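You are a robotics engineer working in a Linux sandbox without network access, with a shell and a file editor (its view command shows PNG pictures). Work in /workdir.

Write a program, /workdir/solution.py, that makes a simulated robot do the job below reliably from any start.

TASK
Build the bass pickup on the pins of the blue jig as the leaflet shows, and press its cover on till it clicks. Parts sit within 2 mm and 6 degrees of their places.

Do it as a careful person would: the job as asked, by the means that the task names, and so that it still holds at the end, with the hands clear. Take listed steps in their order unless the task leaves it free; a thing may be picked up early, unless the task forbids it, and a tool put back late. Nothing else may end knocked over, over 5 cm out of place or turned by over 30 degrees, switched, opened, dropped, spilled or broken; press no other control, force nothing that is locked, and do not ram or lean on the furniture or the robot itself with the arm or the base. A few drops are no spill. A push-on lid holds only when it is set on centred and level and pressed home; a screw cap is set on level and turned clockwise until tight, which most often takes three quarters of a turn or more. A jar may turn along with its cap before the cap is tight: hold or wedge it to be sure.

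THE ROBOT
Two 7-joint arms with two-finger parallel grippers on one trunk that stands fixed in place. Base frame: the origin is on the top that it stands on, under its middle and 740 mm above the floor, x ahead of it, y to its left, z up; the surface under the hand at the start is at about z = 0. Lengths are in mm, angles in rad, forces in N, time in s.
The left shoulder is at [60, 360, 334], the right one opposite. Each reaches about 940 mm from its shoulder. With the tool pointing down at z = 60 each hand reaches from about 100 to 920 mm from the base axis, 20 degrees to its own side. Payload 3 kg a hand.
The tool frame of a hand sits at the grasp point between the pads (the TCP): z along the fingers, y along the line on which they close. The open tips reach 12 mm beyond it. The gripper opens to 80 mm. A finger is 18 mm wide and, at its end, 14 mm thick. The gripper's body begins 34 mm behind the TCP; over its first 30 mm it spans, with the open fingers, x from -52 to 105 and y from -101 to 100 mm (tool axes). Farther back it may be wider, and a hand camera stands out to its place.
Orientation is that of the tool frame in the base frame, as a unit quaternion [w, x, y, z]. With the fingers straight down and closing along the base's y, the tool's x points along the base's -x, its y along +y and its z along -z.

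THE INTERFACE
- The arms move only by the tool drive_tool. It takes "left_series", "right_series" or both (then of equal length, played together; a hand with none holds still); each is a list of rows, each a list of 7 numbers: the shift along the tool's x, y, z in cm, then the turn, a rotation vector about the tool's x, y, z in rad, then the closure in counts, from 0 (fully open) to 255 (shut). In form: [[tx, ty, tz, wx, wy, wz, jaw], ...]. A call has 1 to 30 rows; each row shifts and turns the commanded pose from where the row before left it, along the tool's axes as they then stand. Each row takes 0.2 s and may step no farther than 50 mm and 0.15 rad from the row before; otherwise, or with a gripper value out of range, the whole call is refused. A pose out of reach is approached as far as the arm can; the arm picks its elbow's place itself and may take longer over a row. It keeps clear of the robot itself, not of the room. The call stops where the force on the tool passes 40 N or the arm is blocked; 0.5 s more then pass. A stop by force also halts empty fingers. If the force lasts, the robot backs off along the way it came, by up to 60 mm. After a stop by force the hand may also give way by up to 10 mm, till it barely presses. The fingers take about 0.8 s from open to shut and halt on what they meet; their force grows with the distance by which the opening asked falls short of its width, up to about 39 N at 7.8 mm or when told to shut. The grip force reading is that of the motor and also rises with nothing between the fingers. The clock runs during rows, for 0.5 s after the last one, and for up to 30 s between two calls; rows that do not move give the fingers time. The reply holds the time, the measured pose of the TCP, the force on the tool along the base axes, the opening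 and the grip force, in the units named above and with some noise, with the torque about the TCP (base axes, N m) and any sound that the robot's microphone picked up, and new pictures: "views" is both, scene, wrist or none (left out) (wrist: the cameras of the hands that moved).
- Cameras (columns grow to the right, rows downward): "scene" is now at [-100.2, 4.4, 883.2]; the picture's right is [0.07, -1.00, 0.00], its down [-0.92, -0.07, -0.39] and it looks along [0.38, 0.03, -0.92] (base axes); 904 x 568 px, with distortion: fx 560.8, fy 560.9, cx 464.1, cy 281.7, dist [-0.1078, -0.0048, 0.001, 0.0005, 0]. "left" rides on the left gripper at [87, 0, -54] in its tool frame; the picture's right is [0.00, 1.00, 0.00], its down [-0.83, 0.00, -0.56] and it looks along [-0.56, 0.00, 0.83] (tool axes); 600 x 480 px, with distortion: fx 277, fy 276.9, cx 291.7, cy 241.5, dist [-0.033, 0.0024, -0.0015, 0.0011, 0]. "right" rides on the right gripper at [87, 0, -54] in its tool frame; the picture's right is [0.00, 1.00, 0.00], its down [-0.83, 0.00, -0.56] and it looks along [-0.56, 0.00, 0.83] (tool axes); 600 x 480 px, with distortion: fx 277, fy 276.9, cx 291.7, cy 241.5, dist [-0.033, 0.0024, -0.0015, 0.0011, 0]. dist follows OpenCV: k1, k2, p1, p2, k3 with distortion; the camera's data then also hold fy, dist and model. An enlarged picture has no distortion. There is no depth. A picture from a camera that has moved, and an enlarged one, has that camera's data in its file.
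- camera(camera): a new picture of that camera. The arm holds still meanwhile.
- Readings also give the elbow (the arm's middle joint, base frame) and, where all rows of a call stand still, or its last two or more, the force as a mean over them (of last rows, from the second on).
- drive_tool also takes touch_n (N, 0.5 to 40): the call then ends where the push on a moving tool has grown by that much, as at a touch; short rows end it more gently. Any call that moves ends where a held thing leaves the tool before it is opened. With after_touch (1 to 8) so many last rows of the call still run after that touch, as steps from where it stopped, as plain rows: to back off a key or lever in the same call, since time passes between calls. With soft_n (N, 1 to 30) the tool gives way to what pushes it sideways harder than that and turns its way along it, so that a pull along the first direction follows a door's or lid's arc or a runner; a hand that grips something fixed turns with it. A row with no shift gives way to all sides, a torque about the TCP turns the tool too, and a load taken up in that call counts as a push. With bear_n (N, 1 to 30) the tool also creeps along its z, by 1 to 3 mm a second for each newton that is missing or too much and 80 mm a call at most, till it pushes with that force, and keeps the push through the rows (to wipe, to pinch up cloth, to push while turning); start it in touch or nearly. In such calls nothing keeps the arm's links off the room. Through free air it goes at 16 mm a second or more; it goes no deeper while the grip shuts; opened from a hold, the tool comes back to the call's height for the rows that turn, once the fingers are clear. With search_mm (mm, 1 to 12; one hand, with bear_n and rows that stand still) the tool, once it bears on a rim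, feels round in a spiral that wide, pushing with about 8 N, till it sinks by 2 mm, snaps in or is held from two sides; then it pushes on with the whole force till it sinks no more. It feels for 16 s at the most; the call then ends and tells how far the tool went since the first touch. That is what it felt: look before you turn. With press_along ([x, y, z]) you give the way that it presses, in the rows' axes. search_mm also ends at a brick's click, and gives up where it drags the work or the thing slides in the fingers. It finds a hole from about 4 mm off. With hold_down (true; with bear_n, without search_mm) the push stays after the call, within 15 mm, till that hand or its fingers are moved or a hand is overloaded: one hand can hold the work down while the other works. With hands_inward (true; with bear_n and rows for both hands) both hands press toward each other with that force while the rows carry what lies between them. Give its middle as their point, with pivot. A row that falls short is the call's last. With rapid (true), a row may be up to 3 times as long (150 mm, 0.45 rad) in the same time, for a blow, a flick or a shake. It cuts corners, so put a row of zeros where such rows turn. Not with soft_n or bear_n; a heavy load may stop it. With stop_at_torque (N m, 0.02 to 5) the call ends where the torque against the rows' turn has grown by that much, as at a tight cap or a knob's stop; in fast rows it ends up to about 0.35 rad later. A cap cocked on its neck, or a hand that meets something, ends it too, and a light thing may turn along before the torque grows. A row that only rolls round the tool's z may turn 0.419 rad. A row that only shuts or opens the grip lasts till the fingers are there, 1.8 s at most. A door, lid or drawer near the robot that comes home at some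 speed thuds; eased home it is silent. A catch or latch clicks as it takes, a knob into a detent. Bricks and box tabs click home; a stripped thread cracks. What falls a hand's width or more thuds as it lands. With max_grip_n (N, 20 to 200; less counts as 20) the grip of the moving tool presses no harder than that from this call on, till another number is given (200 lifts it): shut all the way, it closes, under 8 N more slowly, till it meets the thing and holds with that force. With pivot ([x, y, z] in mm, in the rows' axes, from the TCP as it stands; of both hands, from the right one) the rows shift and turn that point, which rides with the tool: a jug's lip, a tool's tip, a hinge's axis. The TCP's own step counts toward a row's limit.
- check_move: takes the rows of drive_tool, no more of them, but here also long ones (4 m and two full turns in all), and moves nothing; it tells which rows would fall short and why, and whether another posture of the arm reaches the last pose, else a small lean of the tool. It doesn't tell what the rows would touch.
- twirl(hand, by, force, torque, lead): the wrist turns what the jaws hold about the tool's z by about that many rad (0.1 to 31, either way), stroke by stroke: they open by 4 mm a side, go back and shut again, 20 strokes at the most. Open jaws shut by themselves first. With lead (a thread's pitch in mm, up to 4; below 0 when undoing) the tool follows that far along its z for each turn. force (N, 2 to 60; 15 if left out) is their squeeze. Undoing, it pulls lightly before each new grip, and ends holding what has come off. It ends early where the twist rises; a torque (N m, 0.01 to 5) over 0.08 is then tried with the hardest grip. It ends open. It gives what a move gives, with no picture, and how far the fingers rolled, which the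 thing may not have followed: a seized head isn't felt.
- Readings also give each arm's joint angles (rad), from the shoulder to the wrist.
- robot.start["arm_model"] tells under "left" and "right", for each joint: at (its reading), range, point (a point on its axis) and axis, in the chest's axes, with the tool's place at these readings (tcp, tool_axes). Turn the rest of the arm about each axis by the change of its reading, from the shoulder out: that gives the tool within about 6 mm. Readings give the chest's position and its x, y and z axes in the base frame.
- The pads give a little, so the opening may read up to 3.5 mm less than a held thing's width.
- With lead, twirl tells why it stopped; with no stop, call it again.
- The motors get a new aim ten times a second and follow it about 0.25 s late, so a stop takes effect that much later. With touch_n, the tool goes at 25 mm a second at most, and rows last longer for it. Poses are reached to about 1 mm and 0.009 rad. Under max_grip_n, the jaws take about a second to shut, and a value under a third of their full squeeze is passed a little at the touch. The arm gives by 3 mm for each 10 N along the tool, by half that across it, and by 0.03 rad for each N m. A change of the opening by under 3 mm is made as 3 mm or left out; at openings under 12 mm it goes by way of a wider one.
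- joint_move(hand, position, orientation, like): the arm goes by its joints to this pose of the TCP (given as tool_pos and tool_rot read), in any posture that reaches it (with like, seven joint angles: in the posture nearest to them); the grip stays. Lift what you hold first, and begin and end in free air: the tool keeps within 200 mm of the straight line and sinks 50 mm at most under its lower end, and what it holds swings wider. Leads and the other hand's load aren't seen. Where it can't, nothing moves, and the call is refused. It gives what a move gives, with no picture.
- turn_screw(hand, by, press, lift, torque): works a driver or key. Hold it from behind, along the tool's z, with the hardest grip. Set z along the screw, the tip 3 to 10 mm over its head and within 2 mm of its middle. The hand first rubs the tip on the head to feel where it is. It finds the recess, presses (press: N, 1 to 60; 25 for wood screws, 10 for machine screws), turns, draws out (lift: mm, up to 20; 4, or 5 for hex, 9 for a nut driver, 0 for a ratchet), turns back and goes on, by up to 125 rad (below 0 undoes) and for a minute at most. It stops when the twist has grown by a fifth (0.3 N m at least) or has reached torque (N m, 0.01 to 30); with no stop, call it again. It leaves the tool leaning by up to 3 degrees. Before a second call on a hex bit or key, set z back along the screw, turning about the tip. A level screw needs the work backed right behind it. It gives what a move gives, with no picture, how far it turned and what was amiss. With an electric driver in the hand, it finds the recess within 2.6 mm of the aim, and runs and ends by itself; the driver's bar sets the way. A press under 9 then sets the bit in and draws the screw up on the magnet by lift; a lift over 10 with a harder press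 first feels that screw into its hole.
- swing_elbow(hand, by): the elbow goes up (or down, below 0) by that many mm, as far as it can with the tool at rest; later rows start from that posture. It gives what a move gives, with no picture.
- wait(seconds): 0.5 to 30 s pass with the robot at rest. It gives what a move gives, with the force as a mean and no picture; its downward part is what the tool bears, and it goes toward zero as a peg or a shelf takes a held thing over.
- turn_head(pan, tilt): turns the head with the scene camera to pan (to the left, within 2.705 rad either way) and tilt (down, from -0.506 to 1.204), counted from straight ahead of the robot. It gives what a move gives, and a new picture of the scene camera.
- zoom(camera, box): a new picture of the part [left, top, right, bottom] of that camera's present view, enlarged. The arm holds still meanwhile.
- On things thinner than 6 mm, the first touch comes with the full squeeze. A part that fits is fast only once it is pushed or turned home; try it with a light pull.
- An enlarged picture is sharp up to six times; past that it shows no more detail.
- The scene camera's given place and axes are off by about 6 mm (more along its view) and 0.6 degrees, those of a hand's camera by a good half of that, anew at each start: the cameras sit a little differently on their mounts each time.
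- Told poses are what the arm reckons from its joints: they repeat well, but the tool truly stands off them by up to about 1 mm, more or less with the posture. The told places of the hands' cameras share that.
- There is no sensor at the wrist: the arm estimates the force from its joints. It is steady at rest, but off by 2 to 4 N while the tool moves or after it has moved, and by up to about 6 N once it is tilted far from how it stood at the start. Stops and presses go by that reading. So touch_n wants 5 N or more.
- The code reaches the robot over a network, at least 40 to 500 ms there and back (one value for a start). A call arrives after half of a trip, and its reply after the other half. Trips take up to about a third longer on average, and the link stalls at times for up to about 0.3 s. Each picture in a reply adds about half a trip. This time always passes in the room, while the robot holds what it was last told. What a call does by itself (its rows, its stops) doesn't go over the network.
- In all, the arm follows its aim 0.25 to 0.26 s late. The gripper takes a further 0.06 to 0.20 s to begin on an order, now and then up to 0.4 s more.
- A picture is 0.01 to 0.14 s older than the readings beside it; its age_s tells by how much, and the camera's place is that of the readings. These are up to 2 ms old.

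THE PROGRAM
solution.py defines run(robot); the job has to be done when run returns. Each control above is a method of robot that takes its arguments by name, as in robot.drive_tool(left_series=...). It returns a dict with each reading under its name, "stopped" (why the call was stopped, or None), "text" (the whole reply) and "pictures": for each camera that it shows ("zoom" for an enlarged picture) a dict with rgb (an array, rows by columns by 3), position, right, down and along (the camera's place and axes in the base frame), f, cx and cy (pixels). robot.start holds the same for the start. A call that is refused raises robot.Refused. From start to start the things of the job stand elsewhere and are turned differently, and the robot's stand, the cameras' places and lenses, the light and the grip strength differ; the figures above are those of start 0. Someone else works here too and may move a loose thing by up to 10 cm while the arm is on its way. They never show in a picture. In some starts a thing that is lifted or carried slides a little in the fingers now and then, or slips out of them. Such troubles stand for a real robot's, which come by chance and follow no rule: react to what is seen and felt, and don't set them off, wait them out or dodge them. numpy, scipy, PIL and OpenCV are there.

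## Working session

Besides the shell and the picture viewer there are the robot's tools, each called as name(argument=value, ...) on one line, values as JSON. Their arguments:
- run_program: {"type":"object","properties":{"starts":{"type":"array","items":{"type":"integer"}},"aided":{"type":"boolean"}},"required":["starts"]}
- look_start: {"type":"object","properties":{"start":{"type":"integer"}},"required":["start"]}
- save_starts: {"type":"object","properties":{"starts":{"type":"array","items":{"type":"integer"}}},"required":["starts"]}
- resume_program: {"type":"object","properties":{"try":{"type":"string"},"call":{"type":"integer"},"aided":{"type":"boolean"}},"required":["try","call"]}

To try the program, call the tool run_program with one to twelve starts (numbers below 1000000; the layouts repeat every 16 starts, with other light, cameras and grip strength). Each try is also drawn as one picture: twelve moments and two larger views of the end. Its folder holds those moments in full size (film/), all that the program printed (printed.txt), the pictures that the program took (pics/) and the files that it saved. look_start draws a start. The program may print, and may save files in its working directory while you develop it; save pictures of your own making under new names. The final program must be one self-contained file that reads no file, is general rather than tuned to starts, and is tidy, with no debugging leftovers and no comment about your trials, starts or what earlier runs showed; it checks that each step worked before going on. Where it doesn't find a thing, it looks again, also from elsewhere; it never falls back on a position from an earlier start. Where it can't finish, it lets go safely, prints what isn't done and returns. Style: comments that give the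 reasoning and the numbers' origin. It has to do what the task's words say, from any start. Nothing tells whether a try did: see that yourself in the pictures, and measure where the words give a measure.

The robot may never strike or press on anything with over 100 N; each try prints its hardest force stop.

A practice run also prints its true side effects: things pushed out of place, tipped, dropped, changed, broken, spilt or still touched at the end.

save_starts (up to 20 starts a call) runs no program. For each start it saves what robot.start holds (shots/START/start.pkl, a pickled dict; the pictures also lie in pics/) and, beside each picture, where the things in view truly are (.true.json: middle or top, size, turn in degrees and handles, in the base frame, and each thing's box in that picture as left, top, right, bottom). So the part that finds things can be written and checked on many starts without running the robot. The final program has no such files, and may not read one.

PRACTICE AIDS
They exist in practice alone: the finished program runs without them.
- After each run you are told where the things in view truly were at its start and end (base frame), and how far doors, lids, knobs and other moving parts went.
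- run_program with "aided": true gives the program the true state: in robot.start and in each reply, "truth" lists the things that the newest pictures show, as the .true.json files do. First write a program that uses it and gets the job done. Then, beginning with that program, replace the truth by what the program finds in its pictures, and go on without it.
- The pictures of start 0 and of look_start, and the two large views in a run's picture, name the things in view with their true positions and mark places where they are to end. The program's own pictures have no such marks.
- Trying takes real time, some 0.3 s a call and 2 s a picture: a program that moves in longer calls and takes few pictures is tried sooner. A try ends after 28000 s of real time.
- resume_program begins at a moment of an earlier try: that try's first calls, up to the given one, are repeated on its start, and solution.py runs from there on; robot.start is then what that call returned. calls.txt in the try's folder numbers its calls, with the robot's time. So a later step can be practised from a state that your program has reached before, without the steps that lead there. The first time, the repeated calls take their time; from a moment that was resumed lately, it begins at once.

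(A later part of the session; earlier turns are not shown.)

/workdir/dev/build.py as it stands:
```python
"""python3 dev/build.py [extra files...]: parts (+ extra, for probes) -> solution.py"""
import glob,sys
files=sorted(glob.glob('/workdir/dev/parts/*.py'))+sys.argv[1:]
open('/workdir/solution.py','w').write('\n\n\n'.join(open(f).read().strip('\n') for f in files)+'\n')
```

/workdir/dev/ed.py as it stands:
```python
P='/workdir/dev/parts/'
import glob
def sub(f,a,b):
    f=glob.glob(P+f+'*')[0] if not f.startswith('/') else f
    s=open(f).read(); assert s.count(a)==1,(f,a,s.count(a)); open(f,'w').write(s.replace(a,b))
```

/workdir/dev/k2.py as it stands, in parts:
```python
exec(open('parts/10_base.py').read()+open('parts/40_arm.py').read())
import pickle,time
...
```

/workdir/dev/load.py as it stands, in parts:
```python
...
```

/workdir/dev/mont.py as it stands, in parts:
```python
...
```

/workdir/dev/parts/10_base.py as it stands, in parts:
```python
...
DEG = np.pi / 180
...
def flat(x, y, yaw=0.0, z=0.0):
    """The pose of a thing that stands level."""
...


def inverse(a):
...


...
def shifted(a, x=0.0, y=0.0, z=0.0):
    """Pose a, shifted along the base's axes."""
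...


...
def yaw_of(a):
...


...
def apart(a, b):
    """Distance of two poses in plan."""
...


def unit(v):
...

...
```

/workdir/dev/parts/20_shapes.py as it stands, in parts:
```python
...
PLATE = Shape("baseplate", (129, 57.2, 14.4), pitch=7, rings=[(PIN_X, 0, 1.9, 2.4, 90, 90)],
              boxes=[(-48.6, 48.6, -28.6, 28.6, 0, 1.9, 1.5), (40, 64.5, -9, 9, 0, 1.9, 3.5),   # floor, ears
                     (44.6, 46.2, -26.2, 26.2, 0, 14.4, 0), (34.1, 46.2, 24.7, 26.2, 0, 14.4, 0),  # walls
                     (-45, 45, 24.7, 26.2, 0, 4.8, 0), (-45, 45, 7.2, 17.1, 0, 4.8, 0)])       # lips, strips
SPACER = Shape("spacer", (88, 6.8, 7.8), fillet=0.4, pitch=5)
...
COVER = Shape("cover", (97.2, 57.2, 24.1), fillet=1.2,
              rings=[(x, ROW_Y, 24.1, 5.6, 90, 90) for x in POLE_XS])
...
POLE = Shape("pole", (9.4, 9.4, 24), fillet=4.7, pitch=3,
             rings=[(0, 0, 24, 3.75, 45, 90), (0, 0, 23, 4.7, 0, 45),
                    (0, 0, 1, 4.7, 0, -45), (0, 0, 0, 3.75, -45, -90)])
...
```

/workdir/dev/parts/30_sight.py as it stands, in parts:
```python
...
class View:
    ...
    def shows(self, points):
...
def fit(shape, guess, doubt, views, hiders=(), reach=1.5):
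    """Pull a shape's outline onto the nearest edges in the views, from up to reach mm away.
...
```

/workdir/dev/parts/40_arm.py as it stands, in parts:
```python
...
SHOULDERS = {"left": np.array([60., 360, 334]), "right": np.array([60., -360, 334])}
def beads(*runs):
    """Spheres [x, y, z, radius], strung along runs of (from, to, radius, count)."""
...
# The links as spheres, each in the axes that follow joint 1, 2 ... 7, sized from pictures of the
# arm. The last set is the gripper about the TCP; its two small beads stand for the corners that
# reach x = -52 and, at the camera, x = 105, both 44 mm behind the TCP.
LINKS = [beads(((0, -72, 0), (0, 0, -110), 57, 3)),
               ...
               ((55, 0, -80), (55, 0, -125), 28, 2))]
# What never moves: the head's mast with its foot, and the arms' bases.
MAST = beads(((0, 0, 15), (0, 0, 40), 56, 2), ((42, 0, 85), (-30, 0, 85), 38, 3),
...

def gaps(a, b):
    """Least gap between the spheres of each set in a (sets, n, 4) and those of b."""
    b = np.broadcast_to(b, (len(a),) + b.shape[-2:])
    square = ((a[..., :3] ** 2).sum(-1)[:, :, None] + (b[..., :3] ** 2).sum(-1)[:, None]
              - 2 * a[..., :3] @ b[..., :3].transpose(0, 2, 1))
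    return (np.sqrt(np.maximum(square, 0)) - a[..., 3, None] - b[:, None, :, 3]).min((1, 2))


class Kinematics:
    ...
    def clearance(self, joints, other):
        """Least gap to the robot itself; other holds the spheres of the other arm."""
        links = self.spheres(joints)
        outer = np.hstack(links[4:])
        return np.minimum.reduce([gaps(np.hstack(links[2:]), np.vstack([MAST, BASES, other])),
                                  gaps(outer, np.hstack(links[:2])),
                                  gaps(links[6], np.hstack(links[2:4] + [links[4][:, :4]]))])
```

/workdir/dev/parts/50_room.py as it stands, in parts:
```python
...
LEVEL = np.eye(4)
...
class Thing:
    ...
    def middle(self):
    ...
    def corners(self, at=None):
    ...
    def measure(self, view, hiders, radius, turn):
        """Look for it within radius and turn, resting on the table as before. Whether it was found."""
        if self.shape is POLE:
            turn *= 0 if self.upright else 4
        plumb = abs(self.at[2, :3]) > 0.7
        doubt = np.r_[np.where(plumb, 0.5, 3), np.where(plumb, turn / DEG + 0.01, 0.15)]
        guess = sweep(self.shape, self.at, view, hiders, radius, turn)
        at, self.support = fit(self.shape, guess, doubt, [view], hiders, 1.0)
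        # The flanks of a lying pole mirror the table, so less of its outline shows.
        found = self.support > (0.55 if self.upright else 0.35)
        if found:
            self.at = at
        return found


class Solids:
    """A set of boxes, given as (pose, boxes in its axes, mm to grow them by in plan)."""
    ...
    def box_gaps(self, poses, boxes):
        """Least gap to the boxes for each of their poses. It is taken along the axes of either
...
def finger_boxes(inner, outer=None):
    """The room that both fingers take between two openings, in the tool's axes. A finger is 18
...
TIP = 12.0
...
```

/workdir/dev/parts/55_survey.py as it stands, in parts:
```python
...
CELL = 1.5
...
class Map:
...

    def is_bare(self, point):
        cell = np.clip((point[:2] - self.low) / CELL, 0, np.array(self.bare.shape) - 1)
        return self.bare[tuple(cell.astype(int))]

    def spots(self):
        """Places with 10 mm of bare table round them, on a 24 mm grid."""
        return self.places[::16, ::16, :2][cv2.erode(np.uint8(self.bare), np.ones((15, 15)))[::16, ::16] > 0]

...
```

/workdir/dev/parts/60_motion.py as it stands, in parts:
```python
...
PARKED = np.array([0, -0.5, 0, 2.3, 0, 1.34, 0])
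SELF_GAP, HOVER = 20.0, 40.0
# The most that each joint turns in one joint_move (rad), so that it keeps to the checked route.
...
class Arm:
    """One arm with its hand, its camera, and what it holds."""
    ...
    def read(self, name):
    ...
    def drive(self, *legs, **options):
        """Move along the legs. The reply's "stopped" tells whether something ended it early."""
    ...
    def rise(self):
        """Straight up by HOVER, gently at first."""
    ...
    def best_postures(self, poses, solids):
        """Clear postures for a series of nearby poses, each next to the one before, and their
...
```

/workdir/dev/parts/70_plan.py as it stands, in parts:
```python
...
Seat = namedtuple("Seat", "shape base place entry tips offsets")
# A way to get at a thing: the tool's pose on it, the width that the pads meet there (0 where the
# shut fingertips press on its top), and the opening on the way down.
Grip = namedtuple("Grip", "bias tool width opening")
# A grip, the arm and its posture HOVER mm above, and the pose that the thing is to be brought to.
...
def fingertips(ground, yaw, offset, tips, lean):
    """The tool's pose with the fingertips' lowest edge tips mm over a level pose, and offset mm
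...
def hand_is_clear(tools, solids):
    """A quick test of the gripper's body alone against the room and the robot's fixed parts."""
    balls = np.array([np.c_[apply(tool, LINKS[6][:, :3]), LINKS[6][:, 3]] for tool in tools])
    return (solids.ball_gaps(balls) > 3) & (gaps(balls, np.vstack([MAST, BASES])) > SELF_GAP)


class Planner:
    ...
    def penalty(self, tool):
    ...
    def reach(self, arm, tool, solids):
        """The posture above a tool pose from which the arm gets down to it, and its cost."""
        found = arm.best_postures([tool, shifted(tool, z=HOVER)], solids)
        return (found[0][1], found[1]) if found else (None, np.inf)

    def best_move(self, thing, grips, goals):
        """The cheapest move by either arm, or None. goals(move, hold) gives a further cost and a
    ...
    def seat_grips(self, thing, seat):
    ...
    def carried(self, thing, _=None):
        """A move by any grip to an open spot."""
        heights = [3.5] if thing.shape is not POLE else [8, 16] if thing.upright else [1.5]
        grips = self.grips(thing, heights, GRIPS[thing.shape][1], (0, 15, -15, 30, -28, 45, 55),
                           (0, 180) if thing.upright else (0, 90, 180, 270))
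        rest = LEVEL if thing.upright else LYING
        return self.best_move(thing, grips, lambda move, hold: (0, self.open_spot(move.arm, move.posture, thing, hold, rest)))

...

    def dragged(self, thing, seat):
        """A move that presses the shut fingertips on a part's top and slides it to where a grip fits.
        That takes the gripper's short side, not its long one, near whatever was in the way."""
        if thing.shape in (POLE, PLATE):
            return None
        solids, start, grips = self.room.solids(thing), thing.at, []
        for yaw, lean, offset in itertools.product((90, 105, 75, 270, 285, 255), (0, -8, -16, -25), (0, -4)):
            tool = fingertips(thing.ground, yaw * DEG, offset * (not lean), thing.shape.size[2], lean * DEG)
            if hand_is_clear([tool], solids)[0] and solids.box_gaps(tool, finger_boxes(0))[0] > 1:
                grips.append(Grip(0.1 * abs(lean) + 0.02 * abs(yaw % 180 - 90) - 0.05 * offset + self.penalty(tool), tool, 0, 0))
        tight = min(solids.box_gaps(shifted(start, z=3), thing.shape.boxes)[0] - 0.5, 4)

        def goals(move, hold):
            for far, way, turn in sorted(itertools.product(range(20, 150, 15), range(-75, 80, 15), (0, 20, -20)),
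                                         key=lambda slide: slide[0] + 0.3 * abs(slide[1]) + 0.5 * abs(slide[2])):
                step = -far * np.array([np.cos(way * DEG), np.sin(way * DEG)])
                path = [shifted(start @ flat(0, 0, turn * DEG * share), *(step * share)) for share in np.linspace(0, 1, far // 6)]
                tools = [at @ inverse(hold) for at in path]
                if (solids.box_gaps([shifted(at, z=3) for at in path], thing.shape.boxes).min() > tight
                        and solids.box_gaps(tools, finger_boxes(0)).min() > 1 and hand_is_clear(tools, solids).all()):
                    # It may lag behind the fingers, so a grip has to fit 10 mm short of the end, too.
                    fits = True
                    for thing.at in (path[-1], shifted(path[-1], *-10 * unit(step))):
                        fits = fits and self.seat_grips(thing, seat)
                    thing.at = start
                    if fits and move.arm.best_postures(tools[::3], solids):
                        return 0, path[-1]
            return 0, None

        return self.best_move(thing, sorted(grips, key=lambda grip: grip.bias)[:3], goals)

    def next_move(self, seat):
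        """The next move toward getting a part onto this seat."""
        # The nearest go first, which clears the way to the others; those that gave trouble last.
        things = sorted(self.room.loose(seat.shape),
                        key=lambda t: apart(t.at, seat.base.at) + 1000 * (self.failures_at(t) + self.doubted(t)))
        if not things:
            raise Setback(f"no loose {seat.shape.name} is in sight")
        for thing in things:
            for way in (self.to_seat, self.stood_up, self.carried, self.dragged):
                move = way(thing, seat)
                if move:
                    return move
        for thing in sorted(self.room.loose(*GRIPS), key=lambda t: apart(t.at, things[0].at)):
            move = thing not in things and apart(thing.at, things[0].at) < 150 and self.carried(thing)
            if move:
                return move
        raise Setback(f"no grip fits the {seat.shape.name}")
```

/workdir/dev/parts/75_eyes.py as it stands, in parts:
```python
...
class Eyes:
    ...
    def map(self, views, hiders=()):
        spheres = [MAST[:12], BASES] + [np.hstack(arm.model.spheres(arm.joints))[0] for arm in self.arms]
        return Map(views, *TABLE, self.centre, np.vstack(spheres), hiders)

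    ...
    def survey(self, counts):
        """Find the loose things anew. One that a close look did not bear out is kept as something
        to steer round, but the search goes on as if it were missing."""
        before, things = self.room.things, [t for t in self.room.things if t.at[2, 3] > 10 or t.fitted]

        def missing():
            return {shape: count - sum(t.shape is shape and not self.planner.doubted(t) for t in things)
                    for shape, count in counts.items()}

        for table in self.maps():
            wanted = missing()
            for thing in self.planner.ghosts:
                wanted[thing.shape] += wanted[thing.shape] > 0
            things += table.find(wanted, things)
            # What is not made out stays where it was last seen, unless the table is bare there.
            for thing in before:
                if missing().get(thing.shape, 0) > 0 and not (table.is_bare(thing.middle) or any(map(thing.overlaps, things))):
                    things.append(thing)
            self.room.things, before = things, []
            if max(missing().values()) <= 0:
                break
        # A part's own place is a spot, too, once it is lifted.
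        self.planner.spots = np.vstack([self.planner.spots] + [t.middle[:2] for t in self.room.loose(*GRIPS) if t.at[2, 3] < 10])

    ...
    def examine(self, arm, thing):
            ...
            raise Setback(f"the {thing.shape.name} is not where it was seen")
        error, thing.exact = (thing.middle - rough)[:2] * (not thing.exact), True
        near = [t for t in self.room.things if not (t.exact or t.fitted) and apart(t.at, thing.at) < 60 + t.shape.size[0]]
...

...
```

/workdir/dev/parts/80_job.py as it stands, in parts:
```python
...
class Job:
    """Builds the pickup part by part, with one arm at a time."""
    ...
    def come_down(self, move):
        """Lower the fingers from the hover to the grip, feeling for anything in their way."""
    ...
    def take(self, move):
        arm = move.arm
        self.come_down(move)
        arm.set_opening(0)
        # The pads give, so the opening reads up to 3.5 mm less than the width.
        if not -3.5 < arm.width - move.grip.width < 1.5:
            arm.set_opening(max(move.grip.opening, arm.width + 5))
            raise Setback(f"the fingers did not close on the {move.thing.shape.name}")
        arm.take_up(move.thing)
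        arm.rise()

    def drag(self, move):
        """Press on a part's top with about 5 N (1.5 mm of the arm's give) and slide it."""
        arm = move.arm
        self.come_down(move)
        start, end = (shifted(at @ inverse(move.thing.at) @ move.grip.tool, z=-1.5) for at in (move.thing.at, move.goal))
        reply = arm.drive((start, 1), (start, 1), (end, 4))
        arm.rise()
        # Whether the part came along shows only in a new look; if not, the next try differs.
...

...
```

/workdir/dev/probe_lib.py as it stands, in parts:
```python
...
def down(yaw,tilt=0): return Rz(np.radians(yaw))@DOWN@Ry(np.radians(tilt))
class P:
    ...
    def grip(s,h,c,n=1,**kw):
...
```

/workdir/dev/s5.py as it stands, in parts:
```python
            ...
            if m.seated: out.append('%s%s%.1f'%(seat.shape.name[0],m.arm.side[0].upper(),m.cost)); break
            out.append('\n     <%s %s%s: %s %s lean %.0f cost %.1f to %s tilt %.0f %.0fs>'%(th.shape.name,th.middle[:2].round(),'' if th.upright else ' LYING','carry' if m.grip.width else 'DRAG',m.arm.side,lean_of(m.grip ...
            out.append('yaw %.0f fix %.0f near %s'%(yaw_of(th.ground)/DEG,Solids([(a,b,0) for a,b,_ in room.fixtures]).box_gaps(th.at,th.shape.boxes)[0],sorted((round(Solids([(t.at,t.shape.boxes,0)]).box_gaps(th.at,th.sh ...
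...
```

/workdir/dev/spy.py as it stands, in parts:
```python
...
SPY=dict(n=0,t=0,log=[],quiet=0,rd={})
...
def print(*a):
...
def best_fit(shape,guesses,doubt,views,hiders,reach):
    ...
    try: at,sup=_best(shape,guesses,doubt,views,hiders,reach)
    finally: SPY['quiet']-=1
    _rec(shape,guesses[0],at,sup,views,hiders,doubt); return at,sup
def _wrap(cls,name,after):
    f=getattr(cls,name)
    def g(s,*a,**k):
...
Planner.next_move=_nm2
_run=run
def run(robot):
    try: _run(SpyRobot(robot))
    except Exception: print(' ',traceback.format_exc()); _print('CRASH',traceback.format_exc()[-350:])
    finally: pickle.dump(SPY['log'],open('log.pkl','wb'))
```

View /workdir/pics/m.png

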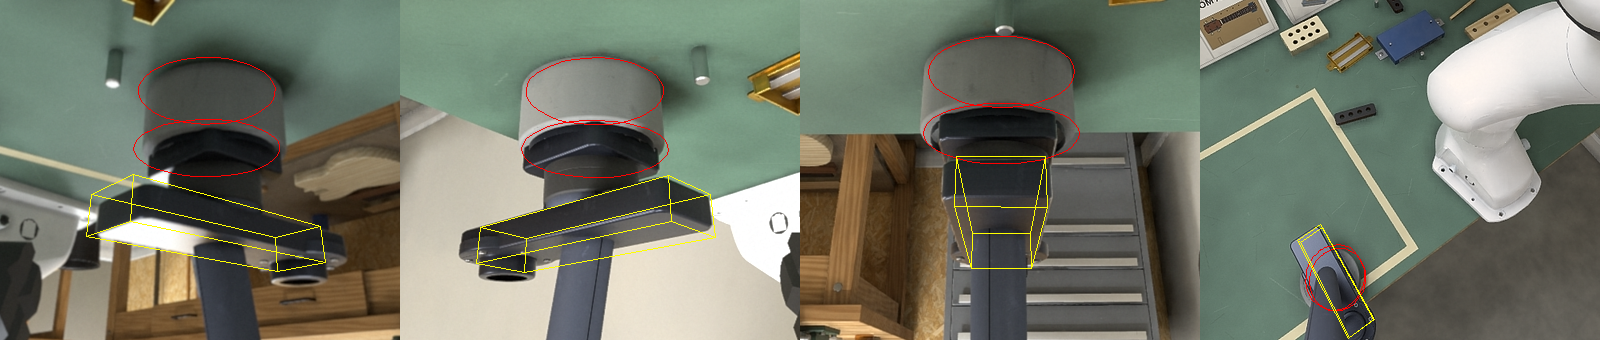

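```bash
cd /workdir && python3 dev/ov.py 020_start1 pics/a.png 3 0.75 92 109 191 && python3 dev/ov.py 020_start3 pics/b.png 3 0.75 204 -204 && python3 -c "
import cv2,numpy as np
a,b=cv2.imread('pics/a.png'),cv2.imread('pics/b.png'); w=max(a.shape[1],b.shape[1])
cv2.imwrite('pics/m.png',np.vstack([np.pad(x,((0,0),(0,w-x.shape[1]),(0,0))) for x in (a,b)]))"
```

```text
(no output)
```

View /workdir/pics/m.png

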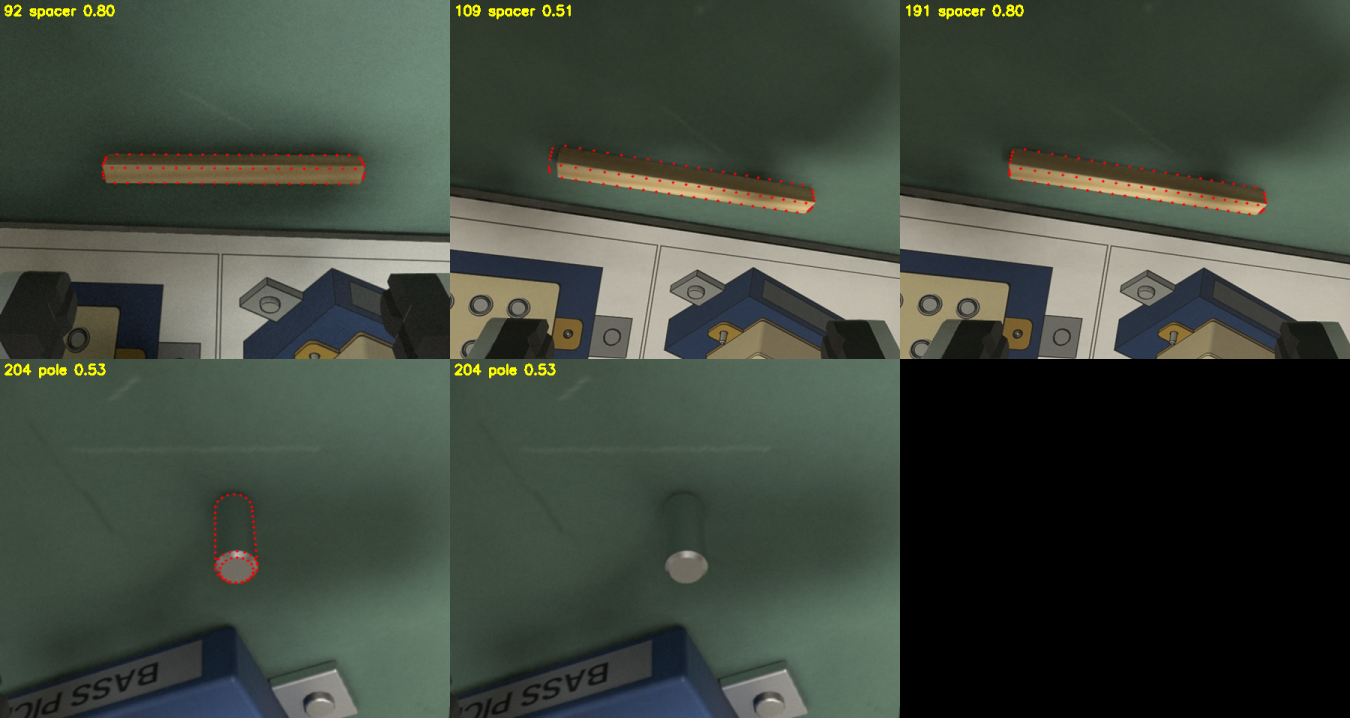

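```bash
cd /workdir && python3 - <<'E'
exec(open('/workdir/dev/ed.py').read())
s=open(P+'40_arm.py').read()
a=s.index('# What never moves'); b=s.index('def gaps')
s=s[:a]+'''# What never moves: the head's mast with its foot and bracket, and the arms' bases.
MAST = beads(((0, 0, 22), (0, 0, 22), 57, 1), ((0, 0, 65), (0, 0, 65), 45, 1),
             ((58, -14, 97), (-90, -14, 97), 21, 7), ((58, 14, 97), (-90, 14, 97), 21, 7),
             ((0, 0, 130), (-60, 0, 900), 30, 22))
BASES = np.vstack([beads(((x, y, 10), (x, y, 80), 72, 3), ((x, y, 130), (x, y, 230), 58, 3),
                         ((x - 40, y - 50, 15), (x - 40, y + 50, 15), 48, 2),
                         ((x - 50, y, 60), (x - 90, y, 50), 72, 2)) for x, y, _ in SHOULDERS.values()])
# An arm keeps SELF_GAP mm from the robot. check_move shows that the robot itself wants 35 mm
# round the bases; the slim mast may be passed at 7.
SELF_GAP = 20.0
KEEP_OFF = np.vstack([MAST - (0, 0, 0, 13), BASES + (0, 0, 0, 15)])


'''+s[b:]
s=s.replace("np.vstack([MAST, BASES, other])","np.vstack([KEEP_OFF, other])")
s=s.replace("""; its two small beads stand for the corners that
# reach x = -52 and, at the camera, x = 105, both 44 mm behind the TCP.""","""; its two small beads stand for the corners that
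# reach x = -52 and, at the camera, x = 105, both 44 mm behind the TCP.""")
open(P+'40_arm.py','w').write(s)
sub('60','SELF_GAP, HOVER = 20.0, 40.0','HOVER = 40.0')
sub('70','gaps(balls, np.vstack([MAST, BASES]))','gaps(balls, KEEP_OFF)')
sub('75','MAST[:12]','MAST[MAST[:, 2] < 400]')
sub('70','''        """The posture above a tool pose from which the arm gets down to it, and its cost."""
        found = arm.best_postures([tool, shifted(tool, z=HOVER)], solids)''','''        """The posture above a tool pose from which the arm gets down to it, and its cost. A
        camera that leans low starts from higher up, where it sees distances well."""
        found = arm.best_postures([tool, shifted(tool, z=HOVER + 110 * max(-tool[2, 0], 0))], solids)''')
sub('50','''        at, self.support = fit(self.shape, guess, doubt, [view], hiders, 1.0)
        # The flanks of a lying pole mirror the table, so less of its outline shows.
        found = self.support > (0.55 if self.upright else 0.35)''','''        at, self.support = fit(self.shape, guess, doubt, [view], hiders, 1.0)
        # A pole's flanks mirror the table, so less of its outline shows.
        found = self.support > (0.35 if self.shape is POLE else 0.55)''')
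sub('55','''    def is_bare(self, point):
        cell = np.clip((point[:2] - self.low) / CELL, 0, np.array(self.bare.shape) - 1)''','''    def is_bare(self, thing):
        """Whether bare table shows where the thing's top would."""
        top = np.r_[thing.middle[:2], thing.corners()[:, 2].max()]
        spot = self.eye + (top - self.eye) * self.eye[2] / (self.eye[2] - top[2])
        cell = np.clip((spot[:2] - self.low) / CELL, 0, np.array(self.bare.shape) - 1)''')
sub('55','''        """Places with 10 mm of bare table round them, on a 24 mm grid."""
        return self.places[::16, ::16, :2][cv2.erode(np.uint8(self.bare), np.ones((15, 15)))[::16, ::16] > 0]''','''        """Places with 10 mm of bare table round them, on a 24 mm grid, well out from the mast."""
        roomy = (cv2.erode(np.uint8(self.bare), np.ones((15, 15))) > 0) & (self.places[..., 0] > 150)
        return self.places[::16, ::16, :2][roomy[::16, ::16]]''')
sub('75','table.is_bare(thing.middle)','table.is_bare(thing)')
sub('75','''            wanted = missing()
''','''            self.planner.ghosts = [ghost for ghost in self.planner.ghosts if not table.is_bare(ghost)]
            wanted = missing()
''')
sub('75','''        error, thing.exact =''','''        self.planner.ghosts = [ghost for ghost in self.planner.ghosts if apart(ghost.at, thing.at) > 12]
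        error, thing.exact =''')
s=open(P+'70_plan.py').read()
a=s.index('    def dragged'); b=s.index('    def next_move')
s=s[:a]+'''    def dragged(self, thing, seat):
        """A move that slides a part with the shut fingertips to where a grip fits. That takes the
        gripper's short side, not its long one, near whatever was in the way. The tips push from
        behind or, where they have no room, press on the top; that would roll a spacer over."""
        if thing.shape in (POLE, PLATE):
            return None
        solids, start, grips = self.room.solids(thing), thing.at, []
        _, width, height = thing.shape.size
        for yaw, lean, on_top in itertools.product((90, 270), (0, -8, -16, -25), (False, True)):
            # 6 mm down its side, a leaning finger's face lies about as far from its pad's point.
            tool = fingertips(thing.ground, yaw * DEG, (width / 2 + 11.5 + 0.1 * lean) * (not on_top),
                              height - 6 * (not on_top), lean * DEG)
            gap = hand_is_clear([tool], solids)[0] and solids.box_gaps(tool, finger_boxes(0))[0]
            if gap > 1 and not (on_top and thing.shape is SPACER):
                grips.append(Grip(0.04 * abs(lean) + 1.5 * on_top + self.penalty(tool), tool, 0, 0))
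        tight = min(solids.box_gaps(shifted(start, z=3), thing.shape.boxes)[0] - 0.5, 4)

        def goals(move, hold):
            on_top = apart(move.grip.tool, start) < width / 2 + 3 and move.grip.tool[2, 3] > height + TIP - 3
            ways = range(-90, 91, 15) if on_top else range(-30, 31, 15)
            for far, way in sorted(itertools.product(range(25, 160, 15), ways), key=lambda s: s[0] + 0.3 * abs(s[1])):
                step = far * flat(0, 0, yaw_of(move.grip.tool) + way * DEG)[:2, 0]
                path = [shifted(start, *(step * share)) for share in np.linspace(0, 1, far // 6)]
                tools = [at @ inverse(hold) for at in path]
                if (solids.box_gaps([shifted(at, z=3) for at in path], thing.shape.boxes).min() > tight
                        and solids.box_gaps(tools, finger_boxes(0)).min() > 1 and hand_is_clear(tools, solids).all()):
                    # It may lag behind the fingers, so a grip has to fit 10 mm short of the end, too.
                    fits = True
                    for thing.at in (path[-1], shifted(path[-1], *-10 * unit(step))):
                        fits = fits and self.seat_grips(thing, seat)
                    thing.at = start
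                    if fits and move.arm.best_postures(tools[::3], solids):
                        return 0, path[-1]
            return 0, None

        return self.best_move(thing, sorted(grips, key=lambda grip: grip.bias), goals)

'''+s[b:]
open(P+'70_plan.py','w').write(s)
sub('/workdir/dev/s5.py',"'carry' if m.grip.width else 'DRAG'","'carry' if m.grip.width else 'DRAG z%.0f'%(m.grip.tool[2,3]-th.shape.size[2])")
E
cat > /tmp/a.py <<'E'
exec(open('/workdir/dev/load.py').read())
for sh in (SPACER,COVER):
  _,w,h=sh.size
  for lean in (0,-8,-16,-25):
    t=fingertips(LEVEL,90*DEG,w/2+11.5+.1*lean,h-6,lean*DEG)
    print(sh.name,lean,Solids([(LEVEL,sh.boxes,0)]).box_gaps(t,finger_boxes(0)),t[:3,3],t[:3,0])
E
python3 /tmp/a.py
(timeout 560 python3 dev/s5.py 16 17 18 19 20 21 22 23 > /tmp/a.txt 2>&1 &  timeout 560 python3 dev/s5.py 24 25 26 27 28 29 30 31 > /tmp/b.txt 2>&1; wait); cat /tmp/a.txt /tmp/b.txt | sed -E 's/ [a-z][LR][0-9]\.[0-9]//g; s/ near.*//'
```

```text
spacer 0 [2.5] [ 0.  14.9 13.8] [-0. -1. -0.]
spacer -8 [2.5] [ 0.   14.01 14.94] [-0.   -0.99 -0.14]
spacer -16 [2.5] [ 0.   13.07 15.82] [-0.   -0.96 -0.28]
spacer -25 [2.34] [ 0.   11.86 16.48] [-0.   -0.91 -0.42]
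cover 0 [2.5] [ 0.  40.1 30.1] [-0. -1. -0.]
cover -8 [2.5] [ 0.   39.21 31.24] [-0.   -0.99 -0.14]
cover -16 [2.5] [ 0.   38.27 32.12] [-0.   -0.96 -0.28]
cover -25 [2.34] [ 0.   37.06 32.78] [-0.   -0.91 -0.42]
0 11s 
     <magnet [ 493. -178.]: DRAG z7 right lean -8 cost 1.6 to [ 438. -182.] tilt 0 1s> yaw -86 fix 35
     <pole [  78. -246.]: carry left lean 55 cost 4.1 to [333. 135.] tilt 0 1s> yaw -119 fix 342
1 9s 
     <spacer [ 510. -105.]: DRAG z9 left lean -25 cost 2.5 to [ 440. -107.] tilt 0 0s> yaw -88 fix 22
     <cover [462. 162.]: DRAG z6 left lean -0 cost 1.0 to [437. 159.] tilt 0 1s> yaw -84 fix 36
2 9s 
     <<no loose pole is in sight 0s>>
3 8s 
     <pole [ 373. -219.] LYING: carry left lean 51 cost 4.3 to [326.  92.] tilt 6 0s> yaw 169 fix 97
4 10s 
     <magnet [ 490. -251.]: DRAG z7 right lean -8 cost 1.2 to [ 435. -253.] tilt 0 0s> yaw -88 fix 42
     <coil [461. 147.]: DRAG z6 left lean -0 cost 0.7 to [436. 143.] tilt 0 0s> yaw -80 fix 54
     <cover [ 257. -136.]: carry left lean -0 cost 1.1 to [336.  97.] tilt 0 1s> yaw -108 fix 234
5 10s 
     <spacer [ 457. -216.]: carry right lean 15 cost 1.9 to [204.  97.] tilt 0 1s> yaw -70 fix 49
     <pole [ 205. -325.]: carry left lean -28 cost 2.2 to [276. 121.] tilt 0 1s> yaw 107 fix 247
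6 15s 
     <magnet [ 159. -475.]: carry right lean 55 cost 3.0 to [310. -70.] tilt 0 1s> yaw 180 fix 331
     <pole [ 539. -664.]: carry right lean 45 cost 2.4 to [310. -70.] tilt 0 2s> yaw 141 fix 7
     <<no grip fits the pole 0s>> 
     <cover [ 476. -203.]: DRAG z12 right lean -0 cost 2.2 to [ 421. -202.] tilt 0 1s> yaw -91 fix 18
7 11s 
     <spacer [ 488. -123.]: DRAG z6 right lean -0 cost 1.0 to [ 449. -116.] tilt 0 0s> yaw -100 fix 39
     <magnet [ 481. -236.]: carry right lean 45 cost 2.8 to [159.  68.] tilt 0 0s> yaw 98 fix 55
8 12s 
     <spacer [ 459. -272.]: carry right lean -0 cost 1.4 to [210. -18.] tilt 0 1s> yaw -75 fix 57
     <pole [ 123. -105.] LYING: carry right lean 51 cost 2.9 to [234. -66.] tilt 6 0s> yaw 18 fix 395
     <cover [474.  37.]: DRAG z7 left lean -8 cost 1.5 to [434.  41.] tilt 0 1s> yaw -96 fix 26
9 11s 
     <spacer [ 494. -172.]: DRAG z8 right lean -16 cost 1.7 to [ 441. -188.] tilt 0 0s> yaw -73 fix 16
     <pole [ 202. -320.]: carry left lean -28 cost 2.2 to [298. 127.] tilt 0 1s> yaw 141 fix 254
10 12s 
     <spacer [ 481. -177.]: DRAG z6 right lean -0 cost 0.8 to [ 443. -190.] tilt 0 0s> yaw -71 fix 35
     <pole [111. -46.]: carry left lean -28 cost 2.3 to [291. 117.] tilt 0 2s> yaw 0 fix 424
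     <pole [ 149. -258.]: carry left lean -28 cost 2.5 to [291. 117.] tilt 0 1s> yaw 121 fix 328
11 8s 
     <magnet [  71. -124.]: carry left lean 30 cost 2.4 to [175. 157.] tilt 0 1s> yaw -174 fix 365
     <cover [403. -12.]: DRAG z6 right lean -0 cost 0.7 to [378. -14.] tilt 0 0s> yaw 94 fix 45
12 10s 
     <pole [ 426. -169.] LYING: carry right lean -0 cost 0.9 to [ 244. -117.] tilt 90 2s> yaw -7 fix 94
     <pole [ 255. -111.] LYING: carry right lean 51 cost 2.7 to [279. -87.] tilt 6 0s> yaw 30 fix 260
     <<no loose pole is in sight 0s>> 
     <<no loose pole is in sight 0s>> 
     <<no loose pole is in sight 0s>>
13 10s 
     <pole [ 294. -339.] LYING: carry left lean -0 cost 1.5 to [336. 172.] tilt 90 1s> yaw -3 fix 174
     <pole [  40. -114.] LYING: carry right lean -0 cost 5.1 to [120. -92.] tilt 90 0s> yaw 16 fix 430
     <pole [130. -86.] LYING: carry right lean 51 cost 2.9 to [322.  34.] tilt 6 0s> yaw 30 fix 341
     <pole [346. 178.] LYING: carry right lean 51 cost 4.1 to [321.  32.] tilt 174 0s> yaw 30 fix 117
14 9s
15 10s 
     <spacer [473. -43.]: DRAG z6 right lean -0 cost 0.7 to [448. -45.] tilt 0 0s> yaw -86 fix 60
```

```bash
cd /workdir && python3 - <<'E'
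exec(open('/workdir/dev/ed.py').read())
sub('70','''# A way to get at a thing: the tool's pose on it, the width that the pads meet there (0 where the
# shut fingertips press on its top), and the opening on the way down.
Grip = namedtuple("Grip", "bias tool width opening")''','''# A way to get at a thing: the tool's pose on it, the width that the pads meet there (0 where the
# shut fingertips slide it), the opening on the way down, and how many mm the tips press down.
Grip = namedtuple("Grip", "bias tool width opening press", defaults=[0])''')
sub('70','''                grips.append(Grip(0.04 * abs(lean) + 1.5 * on_top + self.penalty(tool), tool, 0, 0))''','''                # 2.5 mm of the arm's give are about 8 N.
                grips.append(Grip(0.04 * abs(lean) + 1.5 * on_top + self.penalty(tool), tool, 0, 0, 2.5 * on_top))''')
sub('70','''            on_top = apart(move.grip.tool, start) < width / 2 + 3 and move.grip.tool[2, 3] > height + TIP - 3
            ways = range(-90, 91, 15) if on_top else range(-30, 31, 15)''','''            ways = range(-90, 91, 15) if move.grip.press else range(-30, 31, 15)''')
sub('70','[8, 16] if thing.upright','[8, 12, 16] if thing.upright')
sub('70','(0, 15, -15, 30, -28, 45, 55)','(0, 15, -15, 30, -28, 45, 55, 60)')
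sub('80','''        """Press on a part's top with about 5 N (1.5 mm of the arm's give) and slide it."""
        arm = move.arm
        self.come_down(move)
        start, end = (shifted(at @ inverse(move.thing.at) @ move.grip.tool, z=-1.5) for at in (move.thing.at, move.goal))
        reply = arm.drive((start, 1), (start, 1), (end, 4))
        arm.rise()''','''        arm = move.arm
        self.come_down(move)
        start = shifted(move.grip.tool, z=-move.grip.press)
        end = move.goal @ inverse(move.thing.at) @ start
        reply = arm.drive((start, 1), (end, 4), touch_n=20)
        # The tips draw back first, so that they do not lift the part's edge.
        arm.drive((shifted(arm.aim, *unit(start[:2, 3] - end[:2, 3]) * 3 * (not move.grip.press)), 2))
        arm.rise()''')
E
timeout 300 python3 dev/s5.py 22 16| sed -E 's/ [a-z][LR][0-9]\.[0-9]//g; s/ near.*//'; python3 dev/build.py dev/spy.py
```

```text
6 20s 
     <magnet [ 159. -475.]: carry right lean 55 cost 3.0 to [310. -70.] tilt 0 1s> yaw 180 fix 331
     <pole [ 149. -413.]: carry right lean 60 cost 3.9 to [310. -70.] tilt 0 2s> yaw -144 fix 371
     <pole [ 539. -664.]: carry right lean 45 cost 2.4 to [ 262. -118.] tilt 0 2s> yaw 141 fix 7
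     <cover [ 476. -203.]: DRAG z12 right lean -0 cost 2.2 to [ 421. -202.] tilt 0 1s> yaw -91 fix 18
0 13s 
     <magnet [ 493. -178.]: DRAG z7 right lean -8 cost 1.6 to [ 438. -182.] tilt 0 1s> yaw -86 fix 35
     <pole [  78. -246.]: carry right lean 60 cost 3.5 to [237.  -9.] tilt 0 2s> yaw -119 fix 342
```

```bash
cd /workdir && python3 - <<'E'
exec(open('/workdir/dev/ed.py').read())
sub('/workdir/dev/spy.py','''_run=run
''','''SPY['snaps']=[]; SPY['done']=[]
_ji=Job.__init__
def _ji2(s,robot): _ji(s,robot); SPY['job']=s
Job.__init__=_ji2
def snap(why):
    j=SPY['job']; T=lambda t:(t.shape.name,t.at.copy(),t.exact,t.fitted)
    SPY['snaps'].append(dict(n=SPY['n'],why=why,things=[T(t) for t in j.room.things],fixtures=j.room.fixtures,scene=j.eyes.scene,centre=j.eyes.centre,
      spots=np.float32(j.planner.spots),failed=list(j.planner.failed),ghosts=[T(t) for t in j.planner.ghosts],
      arms=[(a.mount,a.opening,j.room.things.index(a.held) if a.held in j.room.things else None,a.hold,a.span) for a in j.arms],
      done=[j.room.things.index(t) for t in SPY['done']]))
_fp=Job.fit_part
def _fp2(s,seat):
    snap(seat.shape.name); t=_fp(s,seat); SPY['done'].append(t); return t
Job.fit_part=_fp2
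_note=Arm.note
def _note2(s,reply):
    if s.held and reply.get(s.side+'_gripper_width',99)<s.span-2.5: snap('slip')
    return _note(s,reply)
Arm.note=_note2
_run=run
''')
sub('/workdir/dev/spy.py',"    finally: pickle.dump(SPY['log'],open('log.pkl','wb'))","""    finally:
        pickle.dump(SPY['log'],open('log.pkl','wb'))
        st=dict(robot.start); st.pop('truth',0); st['pictures']={k:{**v,'rgb':v['rgb'].shape} for k,v in st.get('pictures',{}).items()}
        pickle.dump((st,SPY['snaps']),open('snaps.pkl','wb'))""")
E
python3 dev/build.py dev/spy.py; python3 -c "import solution"
```

```text
(no output)
```

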